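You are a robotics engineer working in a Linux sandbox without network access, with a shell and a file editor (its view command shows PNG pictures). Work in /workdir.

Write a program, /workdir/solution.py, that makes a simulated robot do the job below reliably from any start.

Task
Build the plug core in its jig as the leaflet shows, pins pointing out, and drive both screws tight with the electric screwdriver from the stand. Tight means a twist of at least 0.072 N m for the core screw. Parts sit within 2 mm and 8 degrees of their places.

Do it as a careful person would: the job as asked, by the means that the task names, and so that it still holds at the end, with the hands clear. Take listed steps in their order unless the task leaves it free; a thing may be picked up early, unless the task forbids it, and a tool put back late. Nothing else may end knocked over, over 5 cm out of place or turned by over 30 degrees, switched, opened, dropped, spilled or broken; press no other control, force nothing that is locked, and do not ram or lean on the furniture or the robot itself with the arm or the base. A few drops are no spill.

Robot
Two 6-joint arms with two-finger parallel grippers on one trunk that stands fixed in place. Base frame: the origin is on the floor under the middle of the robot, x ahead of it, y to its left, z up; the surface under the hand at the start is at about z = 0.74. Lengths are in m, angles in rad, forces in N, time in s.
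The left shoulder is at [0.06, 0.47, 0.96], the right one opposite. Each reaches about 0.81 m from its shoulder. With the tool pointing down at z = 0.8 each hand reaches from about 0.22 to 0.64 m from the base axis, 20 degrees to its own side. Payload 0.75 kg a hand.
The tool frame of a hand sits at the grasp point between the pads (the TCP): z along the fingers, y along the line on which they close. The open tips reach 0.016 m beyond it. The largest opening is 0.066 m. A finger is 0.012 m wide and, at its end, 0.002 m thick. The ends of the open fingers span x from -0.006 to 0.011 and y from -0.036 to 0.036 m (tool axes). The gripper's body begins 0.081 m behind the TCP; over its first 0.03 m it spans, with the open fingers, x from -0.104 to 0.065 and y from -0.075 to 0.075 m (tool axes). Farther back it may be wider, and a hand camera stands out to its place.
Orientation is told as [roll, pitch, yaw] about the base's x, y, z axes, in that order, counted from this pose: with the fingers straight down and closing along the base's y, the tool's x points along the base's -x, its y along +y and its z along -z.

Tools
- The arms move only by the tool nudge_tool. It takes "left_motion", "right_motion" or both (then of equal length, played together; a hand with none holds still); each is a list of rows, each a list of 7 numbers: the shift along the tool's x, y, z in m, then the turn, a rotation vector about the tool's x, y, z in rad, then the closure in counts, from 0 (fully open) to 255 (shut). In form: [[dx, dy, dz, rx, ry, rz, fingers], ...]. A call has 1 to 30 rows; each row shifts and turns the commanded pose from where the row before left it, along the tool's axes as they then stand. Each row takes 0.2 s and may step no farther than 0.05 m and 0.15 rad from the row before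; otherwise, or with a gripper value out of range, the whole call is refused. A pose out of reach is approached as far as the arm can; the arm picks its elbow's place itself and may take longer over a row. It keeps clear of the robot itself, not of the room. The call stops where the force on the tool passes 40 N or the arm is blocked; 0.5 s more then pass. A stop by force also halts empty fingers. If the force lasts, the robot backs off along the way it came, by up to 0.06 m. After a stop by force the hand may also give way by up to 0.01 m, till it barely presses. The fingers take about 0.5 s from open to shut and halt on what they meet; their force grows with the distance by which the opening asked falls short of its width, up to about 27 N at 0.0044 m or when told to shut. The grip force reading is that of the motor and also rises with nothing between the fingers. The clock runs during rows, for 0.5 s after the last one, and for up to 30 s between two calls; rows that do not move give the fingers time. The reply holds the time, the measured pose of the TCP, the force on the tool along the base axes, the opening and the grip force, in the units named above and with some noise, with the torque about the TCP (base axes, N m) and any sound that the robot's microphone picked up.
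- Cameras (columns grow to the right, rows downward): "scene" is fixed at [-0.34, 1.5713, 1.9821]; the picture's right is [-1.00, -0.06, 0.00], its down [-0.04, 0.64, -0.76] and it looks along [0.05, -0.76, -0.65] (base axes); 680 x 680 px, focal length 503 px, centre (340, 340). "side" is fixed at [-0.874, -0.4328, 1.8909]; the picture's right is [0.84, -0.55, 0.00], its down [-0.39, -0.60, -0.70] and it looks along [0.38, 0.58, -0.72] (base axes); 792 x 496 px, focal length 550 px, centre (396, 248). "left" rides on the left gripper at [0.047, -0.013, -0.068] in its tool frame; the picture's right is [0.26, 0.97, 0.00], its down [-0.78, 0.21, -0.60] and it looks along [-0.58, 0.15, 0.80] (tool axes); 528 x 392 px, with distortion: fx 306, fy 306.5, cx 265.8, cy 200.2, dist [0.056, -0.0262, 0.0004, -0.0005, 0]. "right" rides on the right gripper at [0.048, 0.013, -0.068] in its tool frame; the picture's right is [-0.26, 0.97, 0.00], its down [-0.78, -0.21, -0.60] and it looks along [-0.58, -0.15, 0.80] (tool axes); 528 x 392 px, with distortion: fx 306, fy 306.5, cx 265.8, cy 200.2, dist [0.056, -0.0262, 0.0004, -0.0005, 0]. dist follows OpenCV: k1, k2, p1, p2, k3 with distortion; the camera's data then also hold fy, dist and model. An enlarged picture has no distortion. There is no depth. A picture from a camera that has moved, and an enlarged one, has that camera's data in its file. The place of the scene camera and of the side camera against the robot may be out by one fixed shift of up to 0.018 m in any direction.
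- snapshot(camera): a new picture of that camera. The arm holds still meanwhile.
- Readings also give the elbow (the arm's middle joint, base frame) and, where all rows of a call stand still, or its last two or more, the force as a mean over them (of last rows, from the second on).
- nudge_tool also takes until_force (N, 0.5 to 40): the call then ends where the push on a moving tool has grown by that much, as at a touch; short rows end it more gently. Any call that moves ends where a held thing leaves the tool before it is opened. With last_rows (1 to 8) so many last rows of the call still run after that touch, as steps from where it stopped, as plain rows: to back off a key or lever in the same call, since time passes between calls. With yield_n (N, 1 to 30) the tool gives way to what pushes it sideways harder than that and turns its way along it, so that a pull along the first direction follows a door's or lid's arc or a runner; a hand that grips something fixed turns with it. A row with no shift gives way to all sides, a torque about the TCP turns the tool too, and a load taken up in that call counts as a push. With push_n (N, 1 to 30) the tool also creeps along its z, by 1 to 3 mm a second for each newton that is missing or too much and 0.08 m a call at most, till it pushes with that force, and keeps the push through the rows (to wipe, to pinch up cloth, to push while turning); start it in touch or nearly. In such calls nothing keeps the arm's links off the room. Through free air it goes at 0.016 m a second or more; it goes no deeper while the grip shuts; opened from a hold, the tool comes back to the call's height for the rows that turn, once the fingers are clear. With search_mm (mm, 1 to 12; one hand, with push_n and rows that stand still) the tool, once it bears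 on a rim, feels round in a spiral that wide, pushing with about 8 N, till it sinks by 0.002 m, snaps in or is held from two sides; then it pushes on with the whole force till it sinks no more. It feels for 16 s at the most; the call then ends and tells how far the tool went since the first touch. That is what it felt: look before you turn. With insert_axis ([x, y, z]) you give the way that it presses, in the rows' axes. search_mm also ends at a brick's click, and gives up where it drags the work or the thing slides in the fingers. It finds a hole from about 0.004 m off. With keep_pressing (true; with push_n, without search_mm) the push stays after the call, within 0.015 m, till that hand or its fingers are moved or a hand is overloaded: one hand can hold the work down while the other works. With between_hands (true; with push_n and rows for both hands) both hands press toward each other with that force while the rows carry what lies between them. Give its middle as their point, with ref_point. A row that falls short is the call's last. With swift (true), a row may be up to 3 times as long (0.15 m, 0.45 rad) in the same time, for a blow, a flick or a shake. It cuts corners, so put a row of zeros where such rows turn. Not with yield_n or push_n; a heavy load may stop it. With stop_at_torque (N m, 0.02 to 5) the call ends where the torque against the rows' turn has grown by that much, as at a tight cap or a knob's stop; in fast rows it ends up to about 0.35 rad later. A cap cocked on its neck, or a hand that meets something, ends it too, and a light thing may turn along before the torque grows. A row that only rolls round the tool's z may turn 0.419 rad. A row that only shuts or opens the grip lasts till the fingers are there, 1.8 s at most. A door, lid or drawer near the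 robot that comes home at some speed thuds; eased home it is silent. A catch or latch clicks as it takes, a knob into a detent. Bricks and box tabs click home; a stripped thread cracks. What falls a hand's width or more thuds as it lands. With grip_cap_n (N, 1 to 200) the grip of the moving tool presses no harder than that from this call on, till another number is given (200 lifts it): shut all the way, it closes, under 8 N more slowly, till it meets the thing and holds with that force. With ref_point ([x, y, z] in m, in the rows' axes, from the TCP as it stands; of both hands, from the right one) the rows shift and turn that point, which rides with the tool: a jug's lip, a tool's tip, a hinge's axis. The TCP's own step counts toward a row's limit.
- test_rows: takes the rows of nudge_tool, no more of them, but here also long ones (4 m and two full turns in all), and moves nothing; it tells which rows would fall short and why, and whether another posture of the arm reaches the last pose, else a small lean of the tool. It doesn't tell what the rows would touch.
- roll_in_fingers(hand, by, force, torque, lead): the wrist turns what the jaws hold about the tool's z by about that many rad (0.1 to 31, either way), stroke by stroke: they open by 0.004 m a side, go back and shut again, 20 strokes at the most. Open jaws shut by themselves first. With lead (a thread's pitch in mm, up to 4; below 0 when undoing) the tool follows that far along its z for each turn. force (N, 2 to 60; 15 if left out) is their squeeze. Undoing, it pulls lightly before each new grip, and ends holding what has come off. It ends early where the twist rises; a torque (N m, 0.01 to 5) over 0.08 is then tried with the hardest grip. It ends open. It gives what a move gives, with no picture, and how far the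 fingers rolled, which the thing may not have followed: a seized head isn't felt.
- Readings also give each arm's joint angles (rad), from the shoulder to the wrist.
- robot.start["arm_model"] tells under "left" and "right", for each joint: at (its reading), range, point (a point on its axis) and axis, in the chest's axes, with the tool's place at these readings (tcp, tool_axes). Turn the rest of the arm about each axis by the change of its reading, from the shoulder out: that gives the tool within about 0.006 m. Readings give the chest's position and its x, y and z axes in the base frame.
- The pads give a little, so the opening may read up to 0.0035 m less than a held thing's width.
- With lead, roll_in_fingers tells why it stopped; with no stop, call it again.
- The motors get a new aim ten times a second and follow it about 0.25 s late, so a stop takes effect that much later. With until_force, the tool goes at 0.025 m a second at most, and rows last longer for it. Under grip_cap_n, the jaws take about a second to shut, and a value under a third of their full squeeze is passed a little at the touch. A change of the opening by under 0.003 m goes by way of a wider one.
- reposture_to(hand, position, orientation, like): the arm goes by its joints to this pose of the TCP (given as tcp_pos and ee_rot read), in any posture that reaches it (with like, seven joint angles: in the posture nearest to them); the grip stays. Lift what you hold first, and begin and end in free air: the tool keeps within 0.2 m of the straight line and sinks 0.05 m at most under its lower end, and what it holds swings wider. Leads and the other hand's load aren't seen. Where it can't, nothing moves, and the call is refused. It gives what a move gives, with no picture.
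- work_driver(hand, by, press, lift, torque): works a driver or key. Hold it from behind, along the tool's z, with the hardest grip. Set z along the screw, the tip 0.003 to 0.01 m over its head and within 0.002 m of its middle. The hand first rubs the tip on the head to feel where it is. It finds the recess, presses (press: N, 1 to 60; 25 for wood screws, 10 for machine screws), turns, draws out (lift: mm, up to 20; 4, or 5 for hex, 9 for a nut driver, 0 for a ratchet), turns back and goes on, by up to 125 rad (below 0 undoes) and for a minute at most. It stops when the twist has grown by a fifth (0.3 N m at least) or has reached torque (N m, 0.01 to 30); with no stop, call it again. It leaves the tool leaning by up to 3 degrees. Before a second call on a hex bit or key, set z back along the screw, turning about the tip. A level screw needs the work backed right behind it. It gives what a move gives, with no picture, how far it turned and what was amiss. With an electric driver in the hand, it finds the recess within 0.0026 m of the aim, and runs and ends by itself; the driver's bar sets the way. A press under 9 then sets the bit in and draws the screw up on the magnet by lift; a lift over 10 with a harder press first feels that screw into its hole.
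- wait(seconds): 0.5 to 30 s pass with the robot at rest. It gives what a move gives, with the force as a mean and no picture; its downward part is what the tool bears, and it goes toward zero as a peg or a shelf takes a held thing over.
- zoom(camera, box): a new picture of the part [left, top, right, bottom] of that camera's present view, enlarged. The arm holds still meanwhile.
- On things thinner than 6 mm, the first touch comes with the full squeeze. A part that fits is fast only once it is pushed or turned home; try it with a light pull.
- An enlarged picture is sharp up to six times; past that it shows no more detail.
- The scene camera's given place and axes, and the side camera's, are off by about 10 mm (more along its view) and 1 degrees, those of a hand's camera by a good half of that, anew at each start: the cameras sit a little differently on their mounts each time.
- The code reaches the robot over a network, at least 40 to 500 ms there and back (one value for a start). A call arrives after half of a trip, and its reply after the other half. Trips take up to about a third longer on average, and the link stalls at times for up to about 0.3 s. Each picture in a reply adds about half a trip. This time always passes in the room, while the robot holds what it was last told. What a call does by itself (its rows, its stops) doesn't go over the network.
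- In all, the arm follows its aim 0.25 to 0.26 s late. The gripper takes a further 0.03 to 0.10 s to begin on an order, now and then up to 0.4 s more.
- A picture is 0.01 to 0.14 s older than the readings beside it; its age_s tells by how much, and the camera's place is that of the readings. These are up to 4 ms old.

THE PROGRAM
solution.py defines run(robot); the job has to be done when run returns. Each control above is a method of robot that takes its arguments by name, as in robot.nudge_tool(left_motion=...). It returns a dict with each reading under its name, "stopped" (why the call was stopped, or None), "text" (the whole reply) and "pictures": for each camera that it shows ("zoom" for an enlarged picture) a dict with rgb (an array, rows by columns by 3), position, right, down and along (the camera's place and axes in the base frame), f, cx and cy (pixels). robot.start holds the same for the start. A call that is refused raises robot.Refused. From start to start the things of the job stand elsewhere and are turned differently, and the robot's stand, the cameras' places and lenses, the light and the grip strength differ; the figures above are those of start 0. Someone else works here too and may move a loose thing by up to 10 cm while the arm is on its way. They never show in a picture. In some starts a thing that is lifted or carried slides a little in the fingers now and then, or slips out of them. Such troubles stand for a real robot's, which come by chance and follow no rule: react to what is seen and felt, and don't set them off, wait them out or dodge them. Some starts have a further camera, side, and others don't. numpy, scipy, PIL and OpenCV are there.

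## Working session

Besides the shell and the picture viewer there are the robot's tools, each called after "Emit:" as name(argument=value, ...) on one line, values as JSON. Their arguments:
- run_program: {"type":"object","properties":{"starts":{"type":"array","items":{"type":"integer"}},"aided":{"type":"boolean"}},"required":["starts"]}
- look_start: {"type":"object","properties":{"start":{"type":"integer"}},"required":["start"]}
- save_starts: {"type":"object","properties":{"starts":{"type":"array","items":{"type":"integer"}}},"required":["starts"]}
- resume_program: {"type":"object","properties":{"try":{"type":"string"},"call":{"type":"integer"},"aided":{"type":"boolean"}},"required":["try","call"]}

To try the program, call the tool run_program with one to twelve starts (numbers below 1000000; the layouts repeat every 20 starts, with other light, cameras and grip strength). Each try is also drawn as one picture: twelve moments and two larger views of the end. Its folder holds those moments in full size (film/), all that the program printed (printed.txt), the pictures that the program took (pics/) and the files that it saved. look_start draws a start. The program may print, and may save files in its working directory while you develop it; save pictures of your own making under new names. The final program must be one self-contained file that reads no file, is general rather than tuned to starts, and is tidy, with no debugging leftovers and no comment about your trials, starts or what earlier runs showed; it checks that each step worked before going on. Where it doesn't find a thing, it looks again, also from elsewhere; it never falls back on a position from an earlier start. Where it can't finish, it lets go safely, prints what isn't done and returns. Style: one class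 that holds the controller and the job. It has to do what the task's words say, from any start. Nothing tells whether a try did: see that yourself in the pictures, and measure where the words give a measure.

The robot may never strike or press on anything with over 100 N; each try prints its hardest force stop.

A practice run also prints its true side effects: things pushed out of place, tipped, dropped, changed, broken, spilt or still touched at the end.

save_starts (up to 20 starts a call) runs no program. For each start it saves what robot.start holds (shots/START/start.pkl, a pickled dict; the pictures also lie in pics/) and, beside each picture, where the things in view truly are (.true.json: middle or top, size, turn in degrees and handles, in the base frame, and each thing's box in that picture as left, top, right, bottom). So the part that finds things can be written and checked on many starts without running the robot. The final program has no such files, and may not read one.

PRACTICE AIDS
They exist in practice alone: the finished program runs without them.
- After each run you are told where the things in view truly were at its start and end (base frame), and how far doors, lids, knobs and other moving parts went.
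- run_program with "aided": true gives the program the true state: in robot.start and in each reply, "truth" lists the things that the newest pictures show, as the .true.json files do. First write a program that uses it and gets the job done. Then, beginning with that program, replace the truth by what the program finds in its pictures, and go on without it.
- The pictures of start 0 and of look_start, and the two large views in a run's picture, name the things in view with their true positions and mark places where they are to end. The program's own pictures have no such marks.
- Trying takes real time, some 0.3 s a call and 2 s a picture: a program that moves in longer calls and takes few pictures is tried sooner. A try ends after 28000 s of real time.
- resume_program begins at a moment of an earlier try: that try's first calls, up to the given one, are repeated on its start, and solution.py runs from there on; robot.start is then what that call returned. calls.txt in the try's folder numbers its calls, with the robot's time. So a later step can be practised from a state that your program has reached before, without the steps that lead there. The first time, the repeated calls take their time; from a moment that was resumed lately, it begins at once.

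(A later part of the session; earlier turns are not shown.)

```bash
cd /workdir && for s in 35 40; do echo == $s; awk '/STEP drive/{p=1} p' runs/036_start$s/log.txt | grep -v -E "MAP|ERR|CHECKP" | cut -c1-260; done
```

```text
== 35
[689] STEP drive first screw
[689] PLAN driver right lean 70 (np.int64(42), 0) at (541.8 -226.2 746.0 | 0.0 0.0 -89.5) stand 0.7s
[692]  travel r [-0.02  0.91  1.3   1.26  1.4   0.87] (1.2 0.0 -1.8 | -0.3 0.8 0.0)
[693]   study r stand 0.91/715 (0.6 0.9 0.5 | 0.1 -0.2 -0.3) driver 0.95/672 (-0.3 -0.4 0.0 | 0.0 -0.0 -1.7)
[698]   approach 5 (-0.4 -0.7 1.7 | -0.5 -0.3 0.2)
[699]   study r stand 0.95/695 (0.3 -0.4 -0.0 | 0.1 -0.5 -0.1) driver 1.00/988 (-0.2 -0.4 -0.0 | 0.0 0.0 -0.1)
[703]   approach 4 (-0.3 0.5 0.5 | -0.2 0.4 1.4)
[704]   pinch driver 42 41.7
[714]   approach 10 (-0.2 -0.4 -3.2 | -0.2 0.3 -0.1)
[715]  travel r [0.52 0.99 0.97 1.33 1.15 1.21] (0.5 -2.9 -7.9 | -0.1 0.5 -0.3)
[716]   study r jig 0.79/672 (-0.6 -0.5 -0.6 | -0.0 -0.1 0.2) driver 0.99/705 (-0.3 -0.0 0.3 | 0.8 0.1 -0.4) shell 0.91/163 (0.1 -0.1 -0.0 | 0.0 -0.0 1.8) cover 0.95/425 (-0.8 -1.2 0.0 | 0.0 -0.0 -1.3) first screw 1.00/90 (-0.0 0.2 -1.3 | -0.0 -0.0 -0.0) secon
[716]   held True 
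[719]   approach 3 (-0.6 0.1 1.4 | 0.1 -0.0 0.1)
[720]   study r jig 0.83/752 (0.1 0.6 -0.7 | -0.1 -0.1 0.2) driver 0.98/718 (-0.2 0.0 0.3 | 0.2 0.3 -0.1) shell 0.85/275 (0.3 -0.1 -0.0 | 0.0 -0.0 2.0) cover 0.91/561 (-1.1 -1.0 0.0 | 0.0 -0.0 -1.2) carrier 0.81/115 (0.1 -0.5 0.0 | 0.0 0.0 0.2) first screw 1.0
[720]   held True 
[726]   approach 6 (-0.5 -1.6 -1.6 | -0.4 0.2 0.1)
[727]     stir  [-0.4 -1.8  3.1] -2.5
[728]   study r jig 0.82/762 (-0.1 0.1 -0.4 | -0.1 -0.1 0.2) driver 0.98/733 (0.0 -0.0 0.1 | 0.1 -0.0 -0.1) shell 0.88/273 (0.3 0.3 -0.0 | 0.0 -0.0 1.1) cover 0.93/555 (-0.9 -0.9 0.0 | 0.0 -0.0 -1.0) carrier 0.84/110 (-0.6 -0.8 0.0 | 0.0 -0.0 -1.0) first screw
[728]   held True 
[729] S check [ 0.07  0.56 -3.77] [-0.4, -1.8, 0.6] [([0.487, -0.01, 0.774], 0, -92.0), ([0.454, -0.01, 0.774], 0, -93.0), ([0.487, -0.009, 0.935], 0, -80.0), ([0.487, -0.01, 0.782], None, 0.0)]
[732] FELT 18.3 -13.329999999999998 [ 0.16  5.36 -4.58]
[733] FELT 15.75 -13.029999999999998 [-0.63  4.9  -5.46]
[734] FELT 17.53 -15.279999999999998 [-0.79  3.85 -5.62]
[736]   study r jig 0.76/725 (-0.1 0.2 -0.1 | -0.1 -0.1 0.2) driver 0.97/743 (0.9 -0.1 -1.4 | -0.2 -1.3 0.4) shell 0.98/210 (-0.6 -0.1 -0.0 | 0.0 -0.0 1.8) cover 0.92/593 (-0.0 -0.3 -0.0 | 0.0 -0.0 -2.6) carrier 1.00/65 (0.3 -0.3 0.0 | 0.0 0.0 -1.6) first scre
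[736]   held True 
[737] S check [-0.13  0.01 -0.82] [1.0, 2.3, -4.3] [([0.487, -0.011, 0.769], 0, -13.0), ([0.454, -0.01, 0.774], 0, -95.0), ([0.486, -0.008, 0.931], 1, -81.0), ([0.487, -0.011, 0.778], None, -4424.6)]
[738] STEP drive second screw
[739]  travel r [0.55 0.91 1.18 1.42 1.09 1.08] (0.3 -1.8 1.1 | 0.2 -0.0 -0.2)
[740]   study r jig 0.75/645 (-0.4 -0.3 -0.2 | 0.1 -0.1 0.1) driver 0.99/731 (0.1 0.0 -0.1 | -0.0 -0.3 0.0) shell 0.91/163 (0.4 0.6 0.0 | -0.0 -0.0 -1.5) cover 0.89/476 (-0.7 -0.8 0.0 | 0.0 -0.0 -0.2) first screw 1.00/100 (-0.0 0.0 0.7 | -0.0 -0.0 -0.0) second
[740]   held True 
[742]   approach 2 (0.6 -0.1 -0.2 | 0.2 0.1 -0.1)
[743]   study r jig 0.77/645 (0.1 0.0 -0.8 | 0.1 -0.1 0.0) driver 0.97/748 (-0.1 0.0 0.0 | -0.1 0.1 0.1) shell 0.87/179 (0.3 0.8 -0.0 | 0.0 -0.0 -2.0) cover 0.95/498 (-0.9 -1.1 -0.0 | 0.0 -0.0 0.2) first screw 1.00/110 (0.0 0.2 -0.0 | -0.0 0.0 -0.0) second scr
[743]   held True 
[747]   approach 4 (0.3 -0.4 -0.4 | -0.2 -0.1 0.1)
[748]     stir  [-0.6 -1.   3.4] -2.5
[749]   study r jig 0.75/635 (-0.1 0.2 -0.7 | 0.1 -0.1 0.0) driver 0.98/761 (-0.1 0.0 0.1 | -0.0 0.1 0.1) shell 0.87/191 (0.6 0.8 -0.0 | 0.0 -0.0 -1.9) cover 0.89/547 (-0.9 -1.0 -0.0 | 0.0 -0.0 -0.1) carrier 0.84/40 (0.7 -0.0 -0.0 | 0.0 0.0 0.1) first screw 1.
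[749]   held True 
[750] S check [ 0.13  0.03 -4.42] [-0.6, -1.0, 0.9] [([0.487, -0.011, 0.769], 0, -11.0), ([0.454, -0.011, 0.774], 0, -95.0), ([0.455, -0.01, 0.934], 0, -81.0), ([0.454, -0.011, 0.781], None, -4424.6)]
[753] FELT 17.15 -13.630000000000003 [-0.61  3.73 -4.35]
[754] FELT 17.83 -14.480000000000004 [-0.72  2.78 -5.02]
[755] FELT 17.96 -14.650000000000006 [-1.05  3.48 -6.2 ]
[757]   study r jig 0.76/607 (-0.1 -0.6 1.2 | 0.1 -0.2 -0.3) driver 0.98/769 (0.8 -0.1 -1.2 | -0.1 -1.0 0.2) shell 0.89/178 (1.1 0.2 0.0 | 0.0 0.0 -0.4) cover 0.84/515 (-0.8 -0.3 0.0 | 0.0 0.0 -1.0) first screw 1.00/110 (-0.1 -0.1 2.2 | 0.0 -0.0 0.0) second sc
[757]   held True 
[758] S check [-0.76  0.82 -4.4 ] [2.7, 4.8, -2.9] [([0.487, -0.011, 0.77], 0, -11.0), ([0.454, -0.011, 0.769], 1, -27.0), ([0.453, -0.008, 0.93], 1, -81.0), ([0.454, -0.011, 0.777], None, -9229.2)]
[759] STEP return_driver
[760]  travel r [0.07 0.8  1.28 1.3  1.37 1.02] (1.5 1.9 -0.6 | 0.1 -0.0 -0.2)
[761]   study r stand 1.00/590 (-0.4 2.0 -0.5 | 0.0 -0.0 0.0) driver 0.99/803 (0.1 -0.0 -0.1 | -0.1 0.2 -0.1)
[761]   held True 
[764]   approach 3 (-0.7 -0.0 0.2 | -0.3 0.5 0.0)
[765]   study r stand 1.00/580 (0.1 0.4 -0.4 | 0.0 -0.0 -0.1) driver 0.98/811 (0.0 -0.0 0.0 | 0.0 -0.0 -0.0)
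[765]   held True 
[766]   approach 1 (-0.2 0.3 0.6 | 0.1 0.2 0.1)
[774]   lower 8 (1.3 0.8 4.0 | 0.2 -0.4 0.2) [0.9 0.4 0.5] 
[780]   approach 6 (1.0 0.7 2.3 | -0.0 -0.3 0.1)
[781]   approach 1 (0.1 0.6 -0.0 | -0.1 -0.3 0.3)
[787]   approach 4 (1.0 -0.2 1.7 | -0.1 -0.3 -0.0)
[788]   study r stand 0.92/705 (-0.1 -0.7 0.6 | 0.1 0.4 -0.0) driver 0.94/671 (0.8 0.8 -0.0 | -0.0 0.0 3.6)
[788] STEP is_seen_seated first screw
[790]  travel r [ 0.84  0.96  1.07 -0.04  0.69 -0.04] (-1.1 -5.1 -4.6 | -0.5 0.1 0.4)
[791]   study r jig 0.88/820 (0.1 -0.1 -0.4 | -0.1 0.1 0.2) shell 0.55/241 (-0.0 0.1 -0.0 | -0.0 -0.0 -5.9) cover 0.45/929 (-1.1 1.3 0.0 | -0.0 -0.0 -9.2) carrier 0.48/355 (0.5 0.9 0.0 | -0.0 0.0 1.5) first screw 0.88/145 (0.2 0.4 1.5 | -3.2 0.8 -0.2) second s
[791]  SITS first screw True
[791] STEP is_seen_seated second screw
[792]   study r jig 0.84/922 (0.1 -0.1 0.1 | -0.1 0.1 0.2) shell 0.58/475 (-1.5 1.3 0.0 | -0.0 -0.0 -10.4) cover 0.44/846 (0.3 0.3 0.0 | -0.0 0.0 -5.0) carrier 0.69/310 (-0.4 0.8 0.0 | -0.0 -0.0 -0.8) first screw 0.60/120 (0.2 0.2 1.9 | -0.0 0.0 0.0) second sc
[792]  SITS second screw True
[792] FINISHED
[792] STEP free_hands
== 40
[627] STEP drive first screw
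[627] PLAN driver right lean 85 (np.int64(42), 0) at (488.0 -86.9 746.0 | 0.0 0.0 -90.5) stand 0.6s
[632]  travel r [0.27 0.97 1.49 1.77 1.3  0.64] (2.1 0.6 2.9 | 0.2 -0.4 -0.2)
[633]   study r stand 0.88/757 (-1.5 -3.1 -3.1 | -0.1 0.2 -0.6) driver 0.90/702 (-0.6 -0.3 -0.0 | -0.0 -0.0 -0.1)
[637]   approach 4 (0.5 0.3 -0.2 | -0.0 0.1 -0.4)
[638]   study r stand 1.00/420 (0.2 -0.0 -0.3 | -0.0 0.0 -0.0) driver 0.94/1031 (0.3 -0.2 -0.0 | -0.0 0.0 -0.4)
[641]   approach 3 (0.3 -0.5 0.6 | -0.2 -0.1 -0.6)
[642]   pinch driver 42 41.6
[652]   approach 10 (0.7 1.1 0.0 | 0.2 -0.1 0.1)
[653]  travel r [0.86 1.04 1.11 2.26 0.67 0.7 ] (2.6 0.2 0.8 | 0.3 -0.3 -0.1)
[654]   study r driver 0.87/811 (-0.6 0.2 0.8 | -0.1 1.8 -0.5) jig 0.81/530 (-1.2 -0.6 -0.5 | -0.0 0.1 0.1) shell 0.83/31 (-0.1 0.2 -0.0 | -0.0 -0.0 -0.4) cover 0.92/294 (-0.1 0.5 0.0 | -0.0 -0.0 -0.3) first screw 1.00/110 (0.1 0.2 -1.9 | -0.0 0.0 -0.0) second
[654]   HOLD driver True (-0.6 0.2 0.8 | -0.2 1.8 -0.5) tilt 0>2 true 1
[654]   held True 
[656]   approach 2 (0.8 -0.2 -0.1 | -0.1 -0.0 0.1)
[657]   study r driver 0.89/851 (0.5 -0.2 -0.1 | 0.3 -0.9 -0.4) jig 0.87/632 (-0.2 0.1 0.0 | -0.0 0.0 0.2) shell 0.66/95 (0.1 0.2 -0.0 | 0.0 -0.0 -1.1) cover 0.93/422 (-0.3 0.2 -0.0 | 0.0 -0.0 -1.1) first screw 1.00/70 (-0.0 0.1 1.7 | -0.0 -0.0 0.0) second scr
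[657]   HOLD driver True (0.5 -0.2 0.0 | 0.6 -1.0 -0.7) tilt 0>1 true 2
[657]   held True 
[660]   approach 3 (-0.4 -0.3 -0.4 | 0.0 -0.4 -0.1)
[661]     stir  [ 0.  -1.1  3.8] -2.5
[662]   study r driver 0.86/846 (-0.0 -0.0 0.0 | 0.2 -0.0 -0.1) jig 0.89/640 (0.4 0.2 -0.2 | -0.0 0.0 0.0) shell 0.90/84 (-0.5 0.1 -0.0 | 0.0 -0.0 0.5) cover 0.92/375 (-0.4 0.3 -0.0 | 0.0 -0.0 0.4) first screw 0.97/85 (0.1 0.1 -2.8 | -0.0 0.0 -0.0) second scre
[662]   HOLD driver True (-0.0 -0.0 0.1 | 0.3 -0.1 -0.2) tilt 0>0 true 1
[662]   held True 
[663] S check [ 0.15 -1.13  1.18] [0.0, -1.1, 1.3] [([0.437, 0.14, 0.774], 0, -59.0), ([0.404, 0.14, 0.774], 0, -64.0), ([0.436, 0.14, 0.937], 1, -101.0), ([0.437, 0.138, 0.784], None, -18.5)]
[666] FELT 17.16 -16.310000000000002 [ 1.63 -0.28 -3.71]
[667] FELT 11.1 -17.150000000000002 [ 0.9  -2.3  -4.55]
[668] FELT 21.75 -21.150000000000002 [ 1.84 -0.43 -4.89]
[669] FELT 13.01 -19.150000000000002 [ 0.79 -3.69 -5.67]
[670] FELT 23.53 -23.150000000000002 [ 1.9   0.37 -6.08]
[671] FELT 14.16 -21.150000000000002 [ 0.22 -3.58 -7.52]
[673]   study r driver 0.87/827 (2.7 -0.3 -2.2 | 0.3 0.7 -0.2) jig 0.85/672 (0.1 -0.1 0.1 | -0.1 0.0 0.1) shell 0.94/107 (-1.0 -0.2 0.0 | 0.0 -0.0 -1.1) cover 0.94/411 (-0.6 0.4 0.0 | -0.0 -0.0 -1.3) first screw 1.00/75 (-0.0 0.3 -0.6 | -0.0 0.0 -0.0) second s
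[673]   HOLD driver False (0.0 0.0 -0.0 | -0.0 0.0 -0.0) tilt 0>0 true 0
[674]   study r driver 0.93/854 (2.8 -0.3 -1.8 | 0.1 0.1 -0.0) jig 0.84/407 (-0.0 0.2 -0.2 | -0.1 0.0 -0.0) shell 0.97/59 (-0.9 0.1 0.0 | -0.0 -0.0 -0.6) cover 0.95/264 (-0.7 0.4 0.0 | -0.0 -0.0 -0.7) first screw 1.00/60 (0.0 0.2 -1.1 | -0.0 0.0 0.0) second sc
[674]   held True 
[675] S check [ 0.83  0.7  -3.71] [-2.4, -4.5, 0.6] [([0.437, 0.14, 0.77], 2, 28.0), ([0.405, 0.141, 0.775], 2, -41.0), ([0.437, 0.14, 0.93], 0, -101.0), ([0.437, 0.14, 0.777], None, -6635.5)]
[676] STEP drive second screw
[677]  travel r [0.92 0.98 1.22 2.41 0.65 0.57] (-1.1 -1.1 0.7 | -0.3 0.3 0.0)
[678]   study r driver 0.85/822 (-0.5 0.1 -0.4 | -0.2 1.7 0.4) jig 0.91/535 (-0.1 -0.2 -0.6 | -0.1 0.0 -0.1) shell 0.95/71 (-0.0 -0.1 -0.0 | -0.0 -0.0 -0.9) cover 0.94/410 (-0.5 0.1 0.0 | -0.0 -0.0 -0.9) first screw 1.00/105 (0.1 0.2 -0.8 | -0.0 0.0 -0.0) seco
[678]   HOLD driver True (-0.5 0.1 -0.4 | -0.5 1.7 0.6) tilt 0>2 true 1
[678]   held True 
[681]   approach 3 (1.2 -0.1 1.0 | 0.0 -0.2 -0.2)
[682]   study r driver 0.86/818 (0.0 -0.0 -0.1 | 0.0 -0.0 0.1) jig 0.88/585 (0.3 -0.7 0.8 | -0.0 0.1 0.3) shell 0.97/185 (-0.5 -0.2 -0.0 | -0.0 -0.0 1.1) cover 0.83/557 (-0.1 -0.1 -0.0 | -0.0 -0.0 0.4) carrier 1.00/10 (0.3 -0.2 -0.0 | 0.0 0.0 -0.9) first screw
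[682]   HOLD driver True (0.4 -0.2 0.1 | 1.1 -1.1 -1.2) tilt 0>1 true 2
[682]   held True 
[688]   approach 6 (0.2 -0.9 -1.0 | 0.5 -0.6 -0.7)
[689]     stir  [-0.5  1.   5.2] -2.5
[690]   study r driver 0.88/824 (-0.0 -0.0 0.1 | 0.1 -0.0 -0.1) jig 0.94/570 (0.1 -0.1 -0.0 | -0.1 0.2 0.4) shell 0.98/176 (-0.4 -0.4 -0.0 | -0.0 -0.0 1.4) cover 0.90/568 (-0.2 -0.1 -0.0 | -0.0 -0.0 0.0) first screw 1.00/65 (0.2 0.3 -3.1 | -0.0 0.0 -0.0) secon
[690]   HOLD driver True (-0.0 -0.0 0.1 | 0.3 -0.0 -0.2) tilt 0>0 true 1
[690]   held True 
[691] S check [-2.29  1.41 -1.16] [-0.5, 1.0, 2.7] [([0.436, 0.14, 0.769], 0, 28.0), ([0.403, 0.14, 0.774], 0, -151.0), ([0.4, 0.141, 0.937], 1, -101.0), ([0.401, 0.139, 0.784], None, -6745.9)]
[694] FELT 16.119999999999997 -14.25 [ 1.28  0.92 -4.01]
[695] FELT 18.55 -16.130000000000003 [ 1.    0.34 -5.34]
[696] FELT 17.57 -15.580000000000002 [ 1.45  0.59 -5.1 ]
[698]   study r driver 0.85/800 (1.7 -0.2 -1.2 | 0.1 1.2 0.0) jig 0.92/622 (0.3 0.2 0.1 | -0.1 0.1 0.2) shell 0.87/260 (-0.6 0.1 -0.0 | -0.0 -0.0 0.6) cover 0.90/598 (-0.3 0.0 -0.0 | -0.0 -0.0 -0.5) carrier 0.87/45 (-0.3 -0.3 0.0 | 0.0 -0.0 -0.1) first screw 0
[698]   HOLD driver True (1.6 -0.2 -1.2 | 0.2 1.2 -0.0) tilt 0>1 true 1
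[698]   held True 
[699] S check [ 0.46  1.4  -3.13] [1.6, 1.7, -4.7] [([0.437, 0.14, 0.769], 0, 27.0), ([0.404, 0.14, 0.769], 0, 20.0), ([0.403, 0.139, 0.93], 1, -102.0), ([0.404, 0.141, 0.777], None, -11134.9)]
[700] STEP return_driver
[701]  travel r [0.38 0.78 1.48 1.79 1.11 0.84] (0.1 -0.5 -0.7 | 0.1 0.3 -0.0)
[702]   study r stand 1.00/700 (-0.5 1.2 -1.0 | 0.2 -0.0 -0.0) driver 0.85/879 (0.1 0.0 0.4 | 0.2 -0.2 -0.2)
[702]   HOLD driver True (0.2 0.0 0.4 | 0.4 -0.3 -0.3) tilt 0>0 true 1
[702]   held True 
[704]   approach 2 (-0.0 0.8 0.8 | 0.2 0.1 -0.2)
[705]   study r stand 0.99/730 (0.0 0.7 -0.8 | 0.1 0.0 -0.0) driver 0.85/888 (-0.0 0.0 0.0 | -0.0 0.2 0.0)
[705]   HOLD driver True (-0.1 0.0 0.0 | -0.2 0.4 0.2) tilt 0>0 true 1
[705]   held True 
[706]   approach 1 (0.6 0.3 -0.3 | -0.2 0.0 -0.0)
[711]   lower 5 (-0.1 -0.7 0.7 | 0.1 0.3 0.1) [ 0.  -0.1  1. ] 
[717]   approach 6 (-0.7 -0.8 -0.8 | -0.1 0.3 0.0)
[722]   approach 5 (-0.5 -0.8 -0.8 | 0.1 0.1 0.1)
[728]   approach 4 (-2.5 2.0 0.3 | -0.0 0.2 0.3)
[729]   study r stand 0.88/740 (0.2 -0.5 0.1 | -0.0 0.1 -0.0) driver 0.93/574 (-1.9 -0.7 0.0 | 0.0 -0.0 -2.1)
[729] STEP is_seen_seated first screw
[732]  travel l [-0.74  0.69  1.48  0.05  0.81 -0.02] (-1.2 -1.9 -0.8 | 0.1 0.2 -0.4)
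[733]   study l jig 0.84/1142 (-0.1 -0.1 -0.4 | 0.0 0.3 0.0) shell 0.47/272 (0.2 0.5 0.0 | -0.0 -0.0 1.6) cover 0.51/952 (-0.7 1.0 -0.0 | -0.0 -0.0 -2.8) carrier 0.68/105 (0.3 -0.1 0.0 | 0.0 -0.0 -0.1) first screw 0.86/155 (0.4 -0.1 1.1 | -0.1 2.4 -0.2) second
[733]  SITS first screw True
[733] STEP is_seen_seated second screw
[734]   study l jig 0.83/1235 (-0.0 0.1 -0.0 | -0.2 0.3 -0.2) shell 0.48/438 (-1.2 0.6 0.0 | -0.0 -0.0 1.6) cover 0.50/787 (0.8 0.9 0.0 | -0.0 -0.0 -2.6) carrier 0.67/75 (0.0 -0.1 0.0 | 0.0 -0.0 -0.4) first screw 0.88/130 (0.6 -0.3 1.9 | 0.0 0.0 -0.0) second s
[734]  SITS second screw True
[734] FINISHED
[734] STEP free_hands
```

View /workdir/runs/036_start35/film.png

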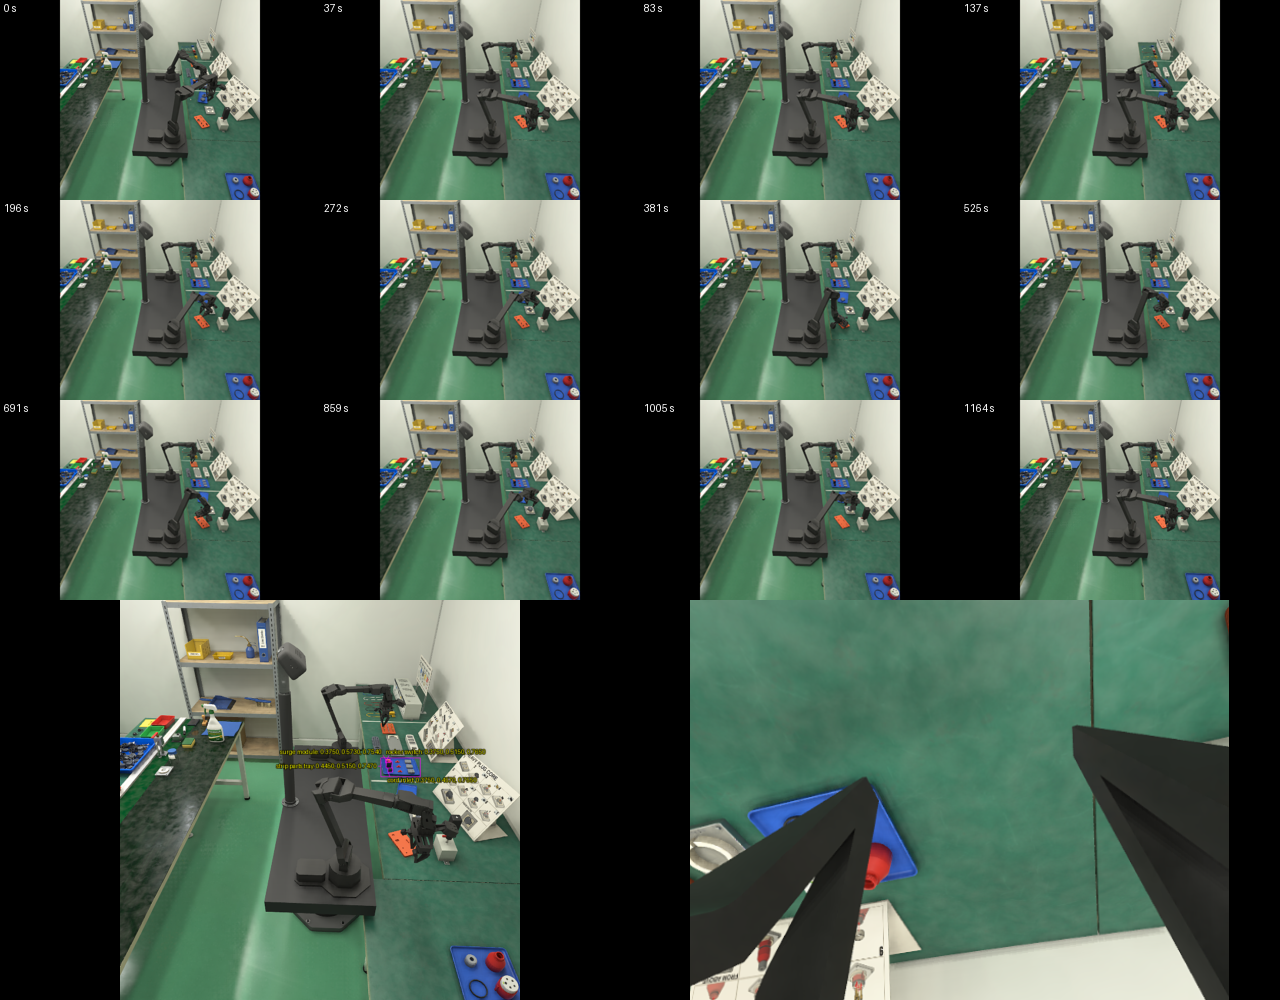

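```bash
cd /workdir && for s in 79 45 51; do echo == $s; awk '/STEP drive/{p=1} p' runs/036_start$s/log.txt | grep -E "PLAN|travel|FELT|S check|MISHAP|STOPPED|STEP|stir" | cut -c1-230 | head -58; done; diff <(sed -n '/def drive/,/def return_driver/p' src_032/g_drive.py) <(sed -n '/def drive/,/def return_driver/p' src/g_drive.py) | grep '^<'
```

```text
== 79
[844] STEP drive first screw
[844] PLAN driver right lean 70 (np.int64(42), 0) at (587.2 -278.9 746.0 | 0.0 0.0 -90.0) stand 0.7s
[847]  travel r [-0.12  1.04  1.    1.2   1.47  1.06] (-2.0 1.6 -6.3 | 0.4 0.9 0.3)
[870]  travel r [0.4  1.06 0.84 1.27 1.23 1.31] (-0.9 -1.7 -4.4 | -0.0 0.7 -0.1)
[880]     stir  [ 0.4 -1.4  4.5] -2.5
[882] S check [-0.22  0.73 -1.65] [0.4, -1.4, 2.0] [([0.537, -0.06, 0.774], 0, -92.0), ([0.504, -0.06, 0.774], 0, 1.0), ([0.536, -0.059, 0.935], 1, -80.0), ([0.537, -0.06, 0.782], None, -0.0)]
[885] FELT 17.66 -16.130000000000003 [-0.81  2.22 -6.45]
[886] FELT 10.030000000000001 -16.470000000000002 [-1.56  0.58 -6.84]
[887] FELT 19.71 -20.470000000000002 [-1.39  0.58 -8.47]
[888] FELT 10.58 -18.76 [ -1.42  -2.01 -10.46]
[889] FELT 19.67 -22.76 [ -1.21  -2.23 -13.22]
[892] S check [-0.46  2.33 -3.77] [-2.4, -2.6, 0.9] [([0.537, -0.06, 0.769], 0, -19.0), ([0.504, -0.06, 0.774], 0, 0.0), ([0.537, -0.062, 0.931], 1, -81.0), ([0.537, -0.06, 0.778], None, -5115.7)]
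[893] MISHAP the bit has not been pressed firmly into the first screw
[899]  travel r [0.39 1.05 0.87 1.27 1.21 1.29] (0.7 0.4 -1.9 | -0.1 0.0 0.1)
[912]     stir  [-0.3 -2.   2.2] -2.5
[914] S check [-0.32  0.51 -2.75] [-0.3, -2.0, -0.3] [([0.537, -0.06, 0.769], 0, -19.0), ([0.504, -0.06, 0.774], 0, 0.0), ([0.536, -0.059, 0.931], 1, -80.0), ([0.537, -0.06, 0.778], None, -5115.7)]
[917] FELT 16.880000000000003 -16.6 [-0.92  1.52 -7.67]
[918] FELT 10.9 -17.72 [-1.01 -0.11 -7.7 ]
[919] FELT 19.85 -21.72 [ -0.88  -0.07 -11.62]
[920] FELT 12.0 -19.869999999999997 [ -0.98  -1.66 -12.1 ]
[921] FELT 13.95 -23.869999999999997 [ -0.77  -2.68 -11.49]
[922] FELT 16.22 -27.869999999999997 [ -1.25  -2.88 -14.19]
[925] S check [-0.26  1.93 -4.78] [-4.2, -3.8, -0.7] [([0.537, -0.06, 0.769], 0, -18.0), ([0.504, -0.06, 0.774], 0, 1.0), ([0.537, -0.061, 0.93], 0, -80.0), ([0.537, -0.06, 0.777], None, -9481.2)]
[926] MISHAP the bit has not been pressed firmly into the first screw
[932]  travel r [0.42 0.95 1.08 1.36 1.02 1.23] (-1.4 -0.8 -4.0 | -0.4 0.2 -0.1)
[943]     stir  [-1.5 -0.4  3.4] -2.5
[945] S check [ 0.13  1.43 -2.84] [-1.5, -0.4, 0.9] [([0.537, -0.06, 0.769], 0, -19.0), ([0.504, -0.06, 0.774], 0, 0.0), ([0.536, -0.059, 0.931], 1, -90.0), ([0.537, -0.06, 0.778], None, -9481.2)]
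[948] FELT 10.440000000000001 -15.380000000000003 [-0.91  0.2  -9.22]
[949] FELT 19.68 -19.380000000000003 [ -0.08   0.51 -11.62]
[950] FELT 11.08 -17.700000000000003 [ -1.67  -2.25 -12.21]
[951] FELT 14.33 -21.700000000000003 [ -1.49  -2.23 -12.15]
[952] FELT 15.54 -25.370000000000005 [ -1.84  -1.98 -13.72]
[953] FELT 17.65 -27.830000000000005 [ -2.39  -1.14 -13.42]
[956] S check [ 0.17  1.88 -1.53] [-4.6, -1.0, 1.4] [([0.537, -0.06, 0.769], 1, -23.0), ([0.504, -0.06, 0.775], 1, 0.0), ([0.536, -0.059, 0.93], 1, -90.0), ([0.538, -0.06, 0.777], None, -13879.0)]
[957] MISHAP the bit has not been pressed firmly into the first screw
[963]  travel r [0.45 0.88 1.27 1.53 0.82 1.14] (-0.8 -0.5 -2.8 | -0.1 0.2 -0.0)
[970]     stir  [ 0.3 -0.6  6.6] -2.5
[972] S check [ 0.08  0.73 -2.41] [0.3, -0.6, 4.1] [([0.537, -0.061, 0.769], 0, -25.0), ([0.504, -0.06, 0.774], 0, 0.0), ([0.538, -0.06, 0.931], 0, -100.0), ([0.537, -0.061, 0.778], None, -14037.6)]
[975] FELT 10.84 -15.61 [-2.1   0.57 -6.67]
[976] FELT 21.6 -19.61 [ 0.53  0.74 -7.47]
[977] FELT 11.15 -17.61 [-0.49 -3.04 -8.54]
[978] FELT 21.82 -21.61 [ -1.51   0.8  -10.19]
[979] STOPPED stopped in row 6 (right hand): the held thing left the tool; the commanded pose is now the measured one
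[980] MISHAP stopped in row 6 (right hand): the held thing left the tool; the commanded pose is now the measured one
[988]  travel r [ 0.71  1.12  0.56 -0.02  1.43 -0.55] (0.4 1.6 0.1 | 0.3 0.1 0.3)
[990] PLAN driver left lean -25 (np.int64(42), 0) at (556.6 -32.9 760.3 | -91.3 90.0 0.0) None 0.7s
[995]  travel l [-0.5   1.14  0.73 -0.46  1.06  1.24] (-0.7 -1.1 -6.7 | 0.3 0.2 -0.2)
[1014]  travel l [-0.69  0.97  0.97 -1.35  0.47 -1.58] (-0.7 -2.2 2.9 | -0.6 -0.5 -0.3)
[1026]     stir  [-0.7  1.2  2.6] -2.5
[1028] S check [ 3.38  4.21 -2.87] [-0.7, 1.2, 0.1] [([0.532, -0.056, 0.771], 18, 60.0), ([0.532, -0.086, 0.785], 18, 91.0), ([0.539, -0.055, 0.931], 0, -69.0), ([0.539, -0.055, 0.778], None, -17986.9)]
[1028] MISHAP the bit is not in the head of the first screw
[1034]  travel l [-0.69  0.96  0.99 -1.39  0.46 -1.55] (0.5 -0.3 -3.1 | -0.0 -0.0 -0.1)
[1046]     stir  [-0.9  1.4  4. ] -2.5
[1048] S check [ 1.03  3.54 -2.7 ] [-0.9, 1.4, 1.5] [([0.531, -0.057, 0.771], 17, 63.0), ([0.532, -0.087, 0.785], 17, 94.0), ([0.538, -0.055, 0.931], 0, -69.0), ([0.537, -0.056, 0.778], None, -17986.9)]
[1048] MISHAP the bit is not in the head of the first screw
[1054]  travel l [-0.7   0.96  1.   -1.44  0.45 -1.51] (1.0 -0.9 -1.8 | 0.1 -0.1 -0.2)
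[1068]     stir  [-0.4  1.6  5.1] -2.5
[1070] S check [ 0.57  2.45 -2.62] [-0.4, 1.6, 2.6] [([0.531, -0.057, 0.771], 18, 63.0), ([0.532, -0.087, 0.785], 17, 94.0), ([0.538, -0.056, 0.931], 0, -69.0), ([0.537, -0.057, 0.778], None, -18042.6)]
== 45
[621] STEP drive first screw
[621] PLAN driver right lean 70 (np.int64(42), 0) at (543.6 -275.1 746.0 | 0.0 0.0 -89.4) stand 0.8s
[624]  travel r [-0.15  0.92  1.25  1.26  1.49  0.99] (-2.8 1.9 -3.1 | 0.3 -0.0 -0.3)
[644]  travel r [0.39 1.01 0.93 1.32 1.4  1.26] (2.9 -0.8 -4.8 | -0.3 0.3 -0.3)
[654]     stir  [-2.1 -2.1  4.6] -2.5
[656] S check [-0.2   0.69 -5.19] [-2.1, -2.1, 2.1] [([0.487, -0.06, 0.774], 0, -75.0), ([0.454, -0.06, 0.774], 0, -63.0), ([0.485, -0.058, 0.934], 1, -71.0), ([0.487, -0.06, 0.781], None, -0.1)]
[659] FELT 10.98 -12.440000000000001 [-0.74  3.98 -4.87]
[660] FELT 20.75 -16.44 [-1.12  5.46 -5.56]
[661] FELT 11.55 -14.440000000000001 [-0.24  2.19 -6.15]
[662] FELT 21.57 -18.44 [-0.96  4.05 -7.66]
[663] FELT 12.52 -16.44 [-0.87  2.04 -9.  ]
[664] FELT 21.77 -20.44 [ -1.17   2.8  -10.26]
[665] FELT 13.39 -18.44 [ -1.21   0.67 -11.3 ]
[668] S check [-0.49  0.47 -4.21] [-2.9, -1.4, 0.8] [([0.487, -0.06, 0.769], 0, -23.0), ([0.454, -0.06, 0.774], 0, -64.0), ([0.486, -0.059, 0.931], 1, -70.0), ([0.487, -0.06, 0.778], None, -7033.5)]
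[669] MISHAP the bit has not been pressed firmly into the first screw
[675]  travel r [0.39 1.03 0.91 1.32 1.4  1.26] (-0.6 -0.2 -3.4 | -0.2 0.0 -0.3)
[686]     stir  [-3.9 -0.8  5.3] -2.5
[688] S check [-0.54  1.42 -0.45] [-3.9, -0.8, 2.8] [([0.487, -0.061, 0.769], 0, -24.0), ([0.454, -0.06, 0.774], 0, -64.0), ([0.487, -0.058, 0.93], 1, -71.0), ([0.487, -0.061, 0.777], None, -7331.4)]
[691] FELT 20.2 -18.0 [-0.7   2.52 -5.94]
[692] FELT 10.21 -16.0 [-1.3   0.88 -7.15]
[693] FELT 20.61 -20.0 [-0.99  1.4  -7.47]
[694] FELT 11.61 -18.0 [-1.37 -0.16 -8.6 ]
[695] FELT 20.95 -22.0 [-1.11  0.02 -9.5 ]
[696] FELT 11.71 -20.0 [ -1.11  -2.58 -10.72]
[697] FELT 21.95 -24.0 [ -0.42  -1.53 -12.28]
[700] S check [-1.03  0.96 -5.07] [-2.2, -2.2, -2.0] [([0.487, -0.06, 0.769], 0, -24.0), ([0.454, -0.06, 0.774], 0, -64.0), ([0.488, -0.062, 0.93], 1, -72.0), ([0.487, -0.06, 0.777], None, -13274.8)]
[701] MISHAP the bit has not been pressed firmly into the first screw
[707]  travel r [0.39 1.03 0.92 1.3  1.38 1.26] (-0.6 -0.1 -0.9 | -0.0 -0.2 0.4)
[719]     stir  [ 1.7 -0.4  4.6] -2.5
[721] S check [-0.81  0.37 -2.56] [1.7, -0.4, 2.1] [([0.487, -0.061, 0.769], 0, -24.0), ([0.454, -0.06, 0.774], 0, -64.0), ([0.485, -0.059, 0.93], 1, -71.0), ([0.487, -0.06, 0.777], None, -13364.5)]
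[724] FELT 17.03 -16.45 [-1.09  1.12 -6.74]
[725] FELT 17.67 -17.419999999999998 [-1.15  1.57 -7.18]
[726] FELT 17.47 -17.749999999999996 [-1.58  1.26 -8.01]
[729] S check [-0.22  0.76 -4.27] [-4.2, -1.3, -1.3] [([0.487, -0.06, 0.769], 0, -24.0), ([0.454, -0.06, 0.774], 0, -64.0), ([0.485, -0.06, 0.931], 1, -71.0), ([0.487, -0.06, 0.778], None, -16391.0)]
[730] STEP drive second screw
[731]  travel r [0.42 0.94 1.11 1.33 1.34 1.18] (-0.8 1.0 -0.5 | -0.0 0.2 -0.0)
[741]     stir  [ 0.  -0.7  4.1] -2.5
[743] S check [ 0.87 -2.22 -2.24] [0.0, -0.7, 1.6] [([0.486, -0.06, 0.769], 0, -23.0), ([0.453, -0.06, 0.774], 0, -63.0), ([0.452, -0.06, 0.937], 1, -71.0), ([0.454, -0.062, 0.784], None, -16391.3)]
[746] FELT 15.98 -13.86 [-0.76  2.73 -5.57]
[747] FELT 17.14 -15.879999999999999 [-0.32  1.93 -5.95]
[748] FELT 13.49 -16.74 [-0.07  0.5  -6.86]
[749] FELT 20.88 -20.74 [-0.38  0.27 -7.95]
[752] S check [-0.73  0.74 -5.  ] [-0.7, 0.3, 2.0] [([0.486, -0.06, 0.769], 0, -22.0), ([0.453, -0.06, 0.769], 0, 22.0), ([0.453, -0.061, 0.93], 0, -71.0), ([0.453, -0.06, 0.777], None, -21330.1)]
[753] STEP return_driver
[754]  travel r [-0.05  0.81  1.26  1.28  1.45  1.12] (-0.2 0.8 -0.2 | 0.1 -0.0 -0.2)
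[781] STEP is_seen_seated first screw
[783]  travel r [0.74 1.01 0.89 0.06 1.07 0.01] (-0.9 -2.0 -8.0 | -1.1 0.8 -0.4)
[784] STEP is_seen_seated second screw
[785] STEP free_hands
== 51
[671] STEP drive first screw
[671] PLAN driver right lean 70 (np.int64(42), 0) at (491.2 -175.5 746.0 | 0.0 0.0 -89.7) stand 0.7s
[674]  travel r [0.09 0.79 1.54 1.35 1.29 0.85] (-0.8 0.8 -3.7 | -0.2 0.6 -0.1)
[697]  travel r [0.65 0.94 1.07 1.4  1.03 1.25] (2.8 -2.1 -5.7 | -0.3 0.1 -0.5)
[707]     stir  [-1.3 -3.   3.9] -2.5
[709] S check [ 0.15  0.08 -2.4 ] [-1.3, -3.0, 1.4] [([0.437, 0.04, 0.774], 0, -31.0), ([0.404, 0.04, 0.774], 0, -61.0), ([0.437, 0.041, 0.935], 0, -80.0), ([0.437, 0.04, 0.782], None, 0.0)]
[712] FELT 16.22 -14.149999999999999 [-0.43  3.18 -4.2 ]
[713] FELT 17.92 -15.93 [-0.38  4.42 -4.41]
[714] FELT 11.28 -16.009999999999998 [-0.64 -0.45 -5.29]
[715] FELT 21.5 -20.009999999999998 [-0.61  1.86 -5.16]
[716] FELT 12.42 -18.009999999999998 [ 0.09  0.08 -5.25]
[717] FELT 22.79 -22.009999999999998 [-0.06  2.5  -6.58]
[718] FELT 13.1 -20.009999999999998 [-0.16 -1.04 -6.46]
[721] S check [-0.39  1.27 -5.04] [-0.8, -0.7, -1.1] [([0.437, 0.04, 0.769], 0, 48.0), ([0.404, 0.04, 0.774], 0, -62.0), ([0.437, 0.04, 0.931], 0, -81.0), ([0.437, 0.04, 0.778], None, -7011.0)]
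[722] MISHAP the bit has not been pressed firmly into the first screw
[728]  travel r [0.63 1.06 0.86 1.29 1.2  1.32] (1.3 -1.2 -1.1 | 0.1 0.1 0.1)
[736]     stir  [-1.5 -2.5  5. ] -2.5
[738] S check [-0.14  0.33 -0.54] [-1.5, -2.5, 2.5] [([0.437, 0.04, 0.769], 0, 49.0), ([0.404, 0.04, 0.774], 0, -61.0), ([0.437, 0.041, 0.931], 0, -71.0), ([0.437, 0.04, 0.778], None, -7011.0)]
[741] FELT 11.29 -15.899999999999999 [-1.54  1.37 -4.2 ]
[742] FELT 21.21 -19.9 [-1.34  2.68 -4.6 ]
[743] FELT 11.83 -17.9 [-1.54  0.83 -5.64]
[744] FELT 21.41 -21.9 [-1.38  2.23 -5.04]
[745] FELT 12.95 -19.9 [-1.55  0.33 -5.38]
[746] FELT 23.18 -23.9 [-1.54  1.84 -5.56]
[747] FELT 13.73 -21.9 [-1.31 -0.18 -6.06]
[750] S check [-0.6   1.18 -5.43] [-0.9, 0.1, -3.5] [([0.437, 0.039, 0.769], 0, 32.0), ([0.404, 0.04, 0.774], 0, -62.0), ([0.435, 0.041, 0.93], 1, -70.0), ([0.437, 0.04, 0.777], None, -12774.1)]
[751] MISHAP the bit has not been pressed firmly into the first screw
[757]  travel r [0.65 0.95 1.08 1.41 1.02 1.22] (-0.9 -0.0 -2.1 | -0.1 0.3 -0.1)
[766]     stir  [-1.  -1.9  3.9] -2.5
[768] S check [-0.44  1.2  -4.77] [-1.0, -1.9, 1.4] [([0.436, 0.04, 0.769], 0, 33.0), ([0.403, 0.04, 0.774], 0, -61.0), ([0.437, 0.04, 0.931], 0, -80.0), ([0.436, 0.04, 0.778], None, -12774.1)]
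[771] FELT 18.6 -14.52 [-0.78  3.84 -5.08]
[772] FELT 17.59 -13.919999999999998 [-1.26  3.12 -6.42]
[773] FELT 10.95 -14.329999999999998 [-0.96  1.59 -5.54]
[774] FELT 21.0 -18.33 [ 0.01  3.22 -6.08]
[775] FELT 12.32 -16.33 [-0.07  1.62 -7.29]
[776] FELT 22.98 -20.33 [ 0.37  2.81 -7.48]
[777] FELT 14.03 -18.33 [-0.23  0.4  -8.53]
[780] S check [-0.35  1.32 -6.06] [-0.6, -0.8, -2.5] [([0.437, 0.039, 0.769], 0, 32.0), ([0.404, 0.04, 0.774], 0, -62.0), ([0.436, 0.039, 0.93], 0, -80.0), ([0.437, 0.039, 0.777], None, -18891.2)]
[781] STEP drive second screw
[782]  travel r [0.69 0.88 1.23 1.48 0.97 1.14] (-1.0 -0.7 1.2 | -0.1 -0.0 -0.0)
[793]     stir  [-1.8  0.7  2. ] -2.5
[795] S check [-0.35  1.26 -4.08] [-1.8, 0.7, -0.5] [([0.436, 0.04, 0.769], 0, 33.0), ([0.403, 0.04, 0.774], 0, -60.0), ([0.403, 0.039, 0.936], 0, -80.0), ([0.403, 0.039, 0.783], None, -18891.2)]
[798] FELT 18.59 -14.43 [-0.01  2.76 -6.61]
[799] FELT 9.15 -13.84 [-0.55 -0.98 -6.74]
[800] FELT 20.54 -17.84 [ 0.76  2.01 -6.5 ]
[801] FELT 11.13 -15.84 [ 0.45 -0.02 -6.56]
[802] FELT 22.35 -19.84 [ 0.22  1.01 -7.83]
[803] FELT 19.25 -17.84 [ 0.31  1.54 -8.36]
[804] FELT 11.02 -16.59 [-0.15 -0.01 -8.39]
[807] S check [-0.5   1.72 -8.13] [-1.8, -1.1, -0.3] [([0.437, 0.039, 0.769], 0, 33.0), ([0.404, 0.04, 0.769], 0, 16.0), ([0.403, 0.038, 0.93], 1, -81.0), ([0.404, 0.04, 0.777], None, -25833.4)]
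[808] MISHAP the bit has not been pressed firmly into the second screw
[814]  travel r [0.69 0.88 1.23 1.44 0.97 1.18] (-0.5 0.5 0.8 | 0.2 -0.3 -0.0)
[822]     stir  [-2.7 -0.9  2.7] -2.5
[824] S check [-0.37  1.41 -7.38] [-2.7, -0.9, 0.2] [([0.436, 0.04, 0.769], 0, 34.0), ([0.403, 0.039, 0.769], 0, 17.0), ([0.403, 0.04, 0.931], 0, -80.0), ([0.403, 0.039, 0.778], None, -25833.4)]
[827] FELT 18.09 -13.079999999999998 [ 0.47  3.17 -7.59]
[828] FELT 17.36 -12.989999999999998 [-0.16  2.89 -8.86]
[829] FELT 17.73 -13.629999999999999 [-0.1   2.93 -9.04]
[832] S check [-0.83  1.3  -6.43] [1.0, 4.0, -4.3] [([0.436, 0.039, 0.77], 1, 33.0), ([0.403, 0.039, 0.77], 1, 16.0), ([0.403, 0.04, 0.93], 0, -80.0), ([0.403, 0.039, 0.777], None, -29159.7)]
<         press(DRIVING_PRESS - 3, start - 5, 12)
<         for _ in range(4):
<             press(np.clip(DRIVING_PRESS + 1 - felt(), 0, 5) - self.load[hand], start - 5, 7)
<             if felt() > DRIVING_PRESS - 2:
<         firm = felt() > DRIVING_PRESS - 4
<         self.see_bit("cover")
<         self.probe("up")
<         if not firm or self.local[name][2, 3] - self.socket[name][2, 3] > SCREW_TRAVEL * MM * 0.6:
<             raise InterruptedError(f"the {name} has not come tight")
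```

```bash
cd /workdir && awk '/STEP drive/{p=1} p' runs/036_start23/log.txt | grep -v -E "MAP|ERR|CHECKP|TRUTH" | cut -c1-200 | head -24; grep -n "stand" runs/036_start23/log.txt | grep -v -E "TRUTH|MISHAP" | head -8 | cut -c1-220
```

```text
[657] STEP drive first screw
[657] PLAN driver right lean 70 (np.int64(42), 0) at (436.9 -180.2 746.6 | 0.0 0.0 -174.8) stand 0.7s
[659]  travel r [ 1.14  0.49  2.12 -1.87  1.   -0.49] (-0.7 -0.8 -5.5 | -0.6 0.7 0.4)
[660]   study r stand 0.23/670 (-4.6 -4.7 -3.3 | -0.4 -0.1 -2.4) driver 0.90/720 (-1.7 -0.4 0.0 | 0.0 -0.0 -3.9)
[660] MISHAP the driver cannot be made out in its stand
[661] PLAN driver right lean 70 (np.int64(42), 0) at (436.9 -180.2 746.6 | 0.0 0.0 -174.8) stand 0.7s
[663]  travel r [ 1.14  0.49  2.12 -1.87  1.   -0.5 ] (-1.5 0.2 -3.9 | -0.0 0.8 0.2)
[664]   study r stand 0.25/675 (-5.4 -4.0 -2.1 | -0.3 -0.1 -2.8) driver 0.86/688 (-1.5 0.0 0.0 | 0.0 -0.0 -2.5)
[664] MISHAP the driver cannot be made out in its stand
[665] PLAN driver right lean 70 (np.int64(42), 0) at (436.9 -180.2 746.6 | 0.0 0.0 -174.8) stand 0.7s
[667]  travel r [ 1.14  0.5   2.12 -1.87  1.   -0.5 ] (-1.3 1.3 -1.4 | 0.2 0.6 0.4)
[668]   study r stand 0.26/660 (-3.8 -4.4 -3.1 | -0.4 -0.2 -4.2) driver 0.88/682 (-0.9 -0.5 0.0 | 0.0 -0.0 -1.6)
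[668] MISHAP the driver cannot be made out in its stand
[669] PLAN driver right lean 65 (np.int64(42), 0) at (436.9 -180.2 746.6 | 0.0 0.0 -174.8) stand 0.7s
[671]  travel r [ 1.12  0.43  2.1  -1.78  0.89 -0.62] (0.4 1.6 -1.2 | -0.0 0.4 0.4)
[672]   study r stand 0.29/642 (-3.3 -4.4 -2.6 | -0.4 -0.2 -5.6) driver 0.93/773 (-0.9 0.0 0.0 | 0.0 0.0 -0.6)
[672] MISHAP the driver cannot be made out in its stand
[673] PLAN driver right lean 80 (np.int64(42), 0) at (436.9 -180.2 746.6 | 0.0 0.0 -174.8) stand 0.7s
[675]  travel r [ 1.17  0.64  2.13 -1.98  1.21 -0.31] (-1.0 1.4 -0.1 | 0.4 -0.0 0.5)
[676]   study r stand 0.13/660 (-3.9 -4.3 -5.9 | -0.4 -0.2 -3.8) driver 0.82/784 (-0.4 -0.3 -0.0 | 0.0 0.0 -1.6)
[676] MISHAP the driver cannot be made out in its stand
[677] PLAN driver right lean 75 (np.int64(42), 0) at (436.9 -180.2 746.6 | 0.0 0.0 -174.8) stand 0.7s
[679]  travel r [ 1.16  0.56  2.13 -1.94  1.1  -0.38] (0.4 0.6 -1.1 | -0.6 0.0 0.2)
[680]   study r stand 0.23/712 (-11.3 -4.5 4.8 | -0.3 -0.0 -1.9) driver 0.79/792 (-1.4 0.4 0.0 | 0.0 -0.0 3.6)
5:[12]   recognise r stand [ 405.36 -180.65] True stand 0.69/572 (-32.6 -0.7 -28.5 | -0.2 -0.5 -6.9) 0.5s
13:[17]   study r stand 0.63/292 (4.9 0.0 -4.3 | -0.1 -0.9 0.3)
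18:[19]   odd stand 380
19:[19]   study r stand 0.66/332 (8.7 -32.5 -10.7 | 2.7 -2.3 1.4)
42:[33] STEP find stand
73:[51]   odd stand 373
74:[51]   study r stand 0.57/335 (15.2 -25.4 10.3 | 0.7 1.0 -0.8)
88:[58]   odd stand 199
```

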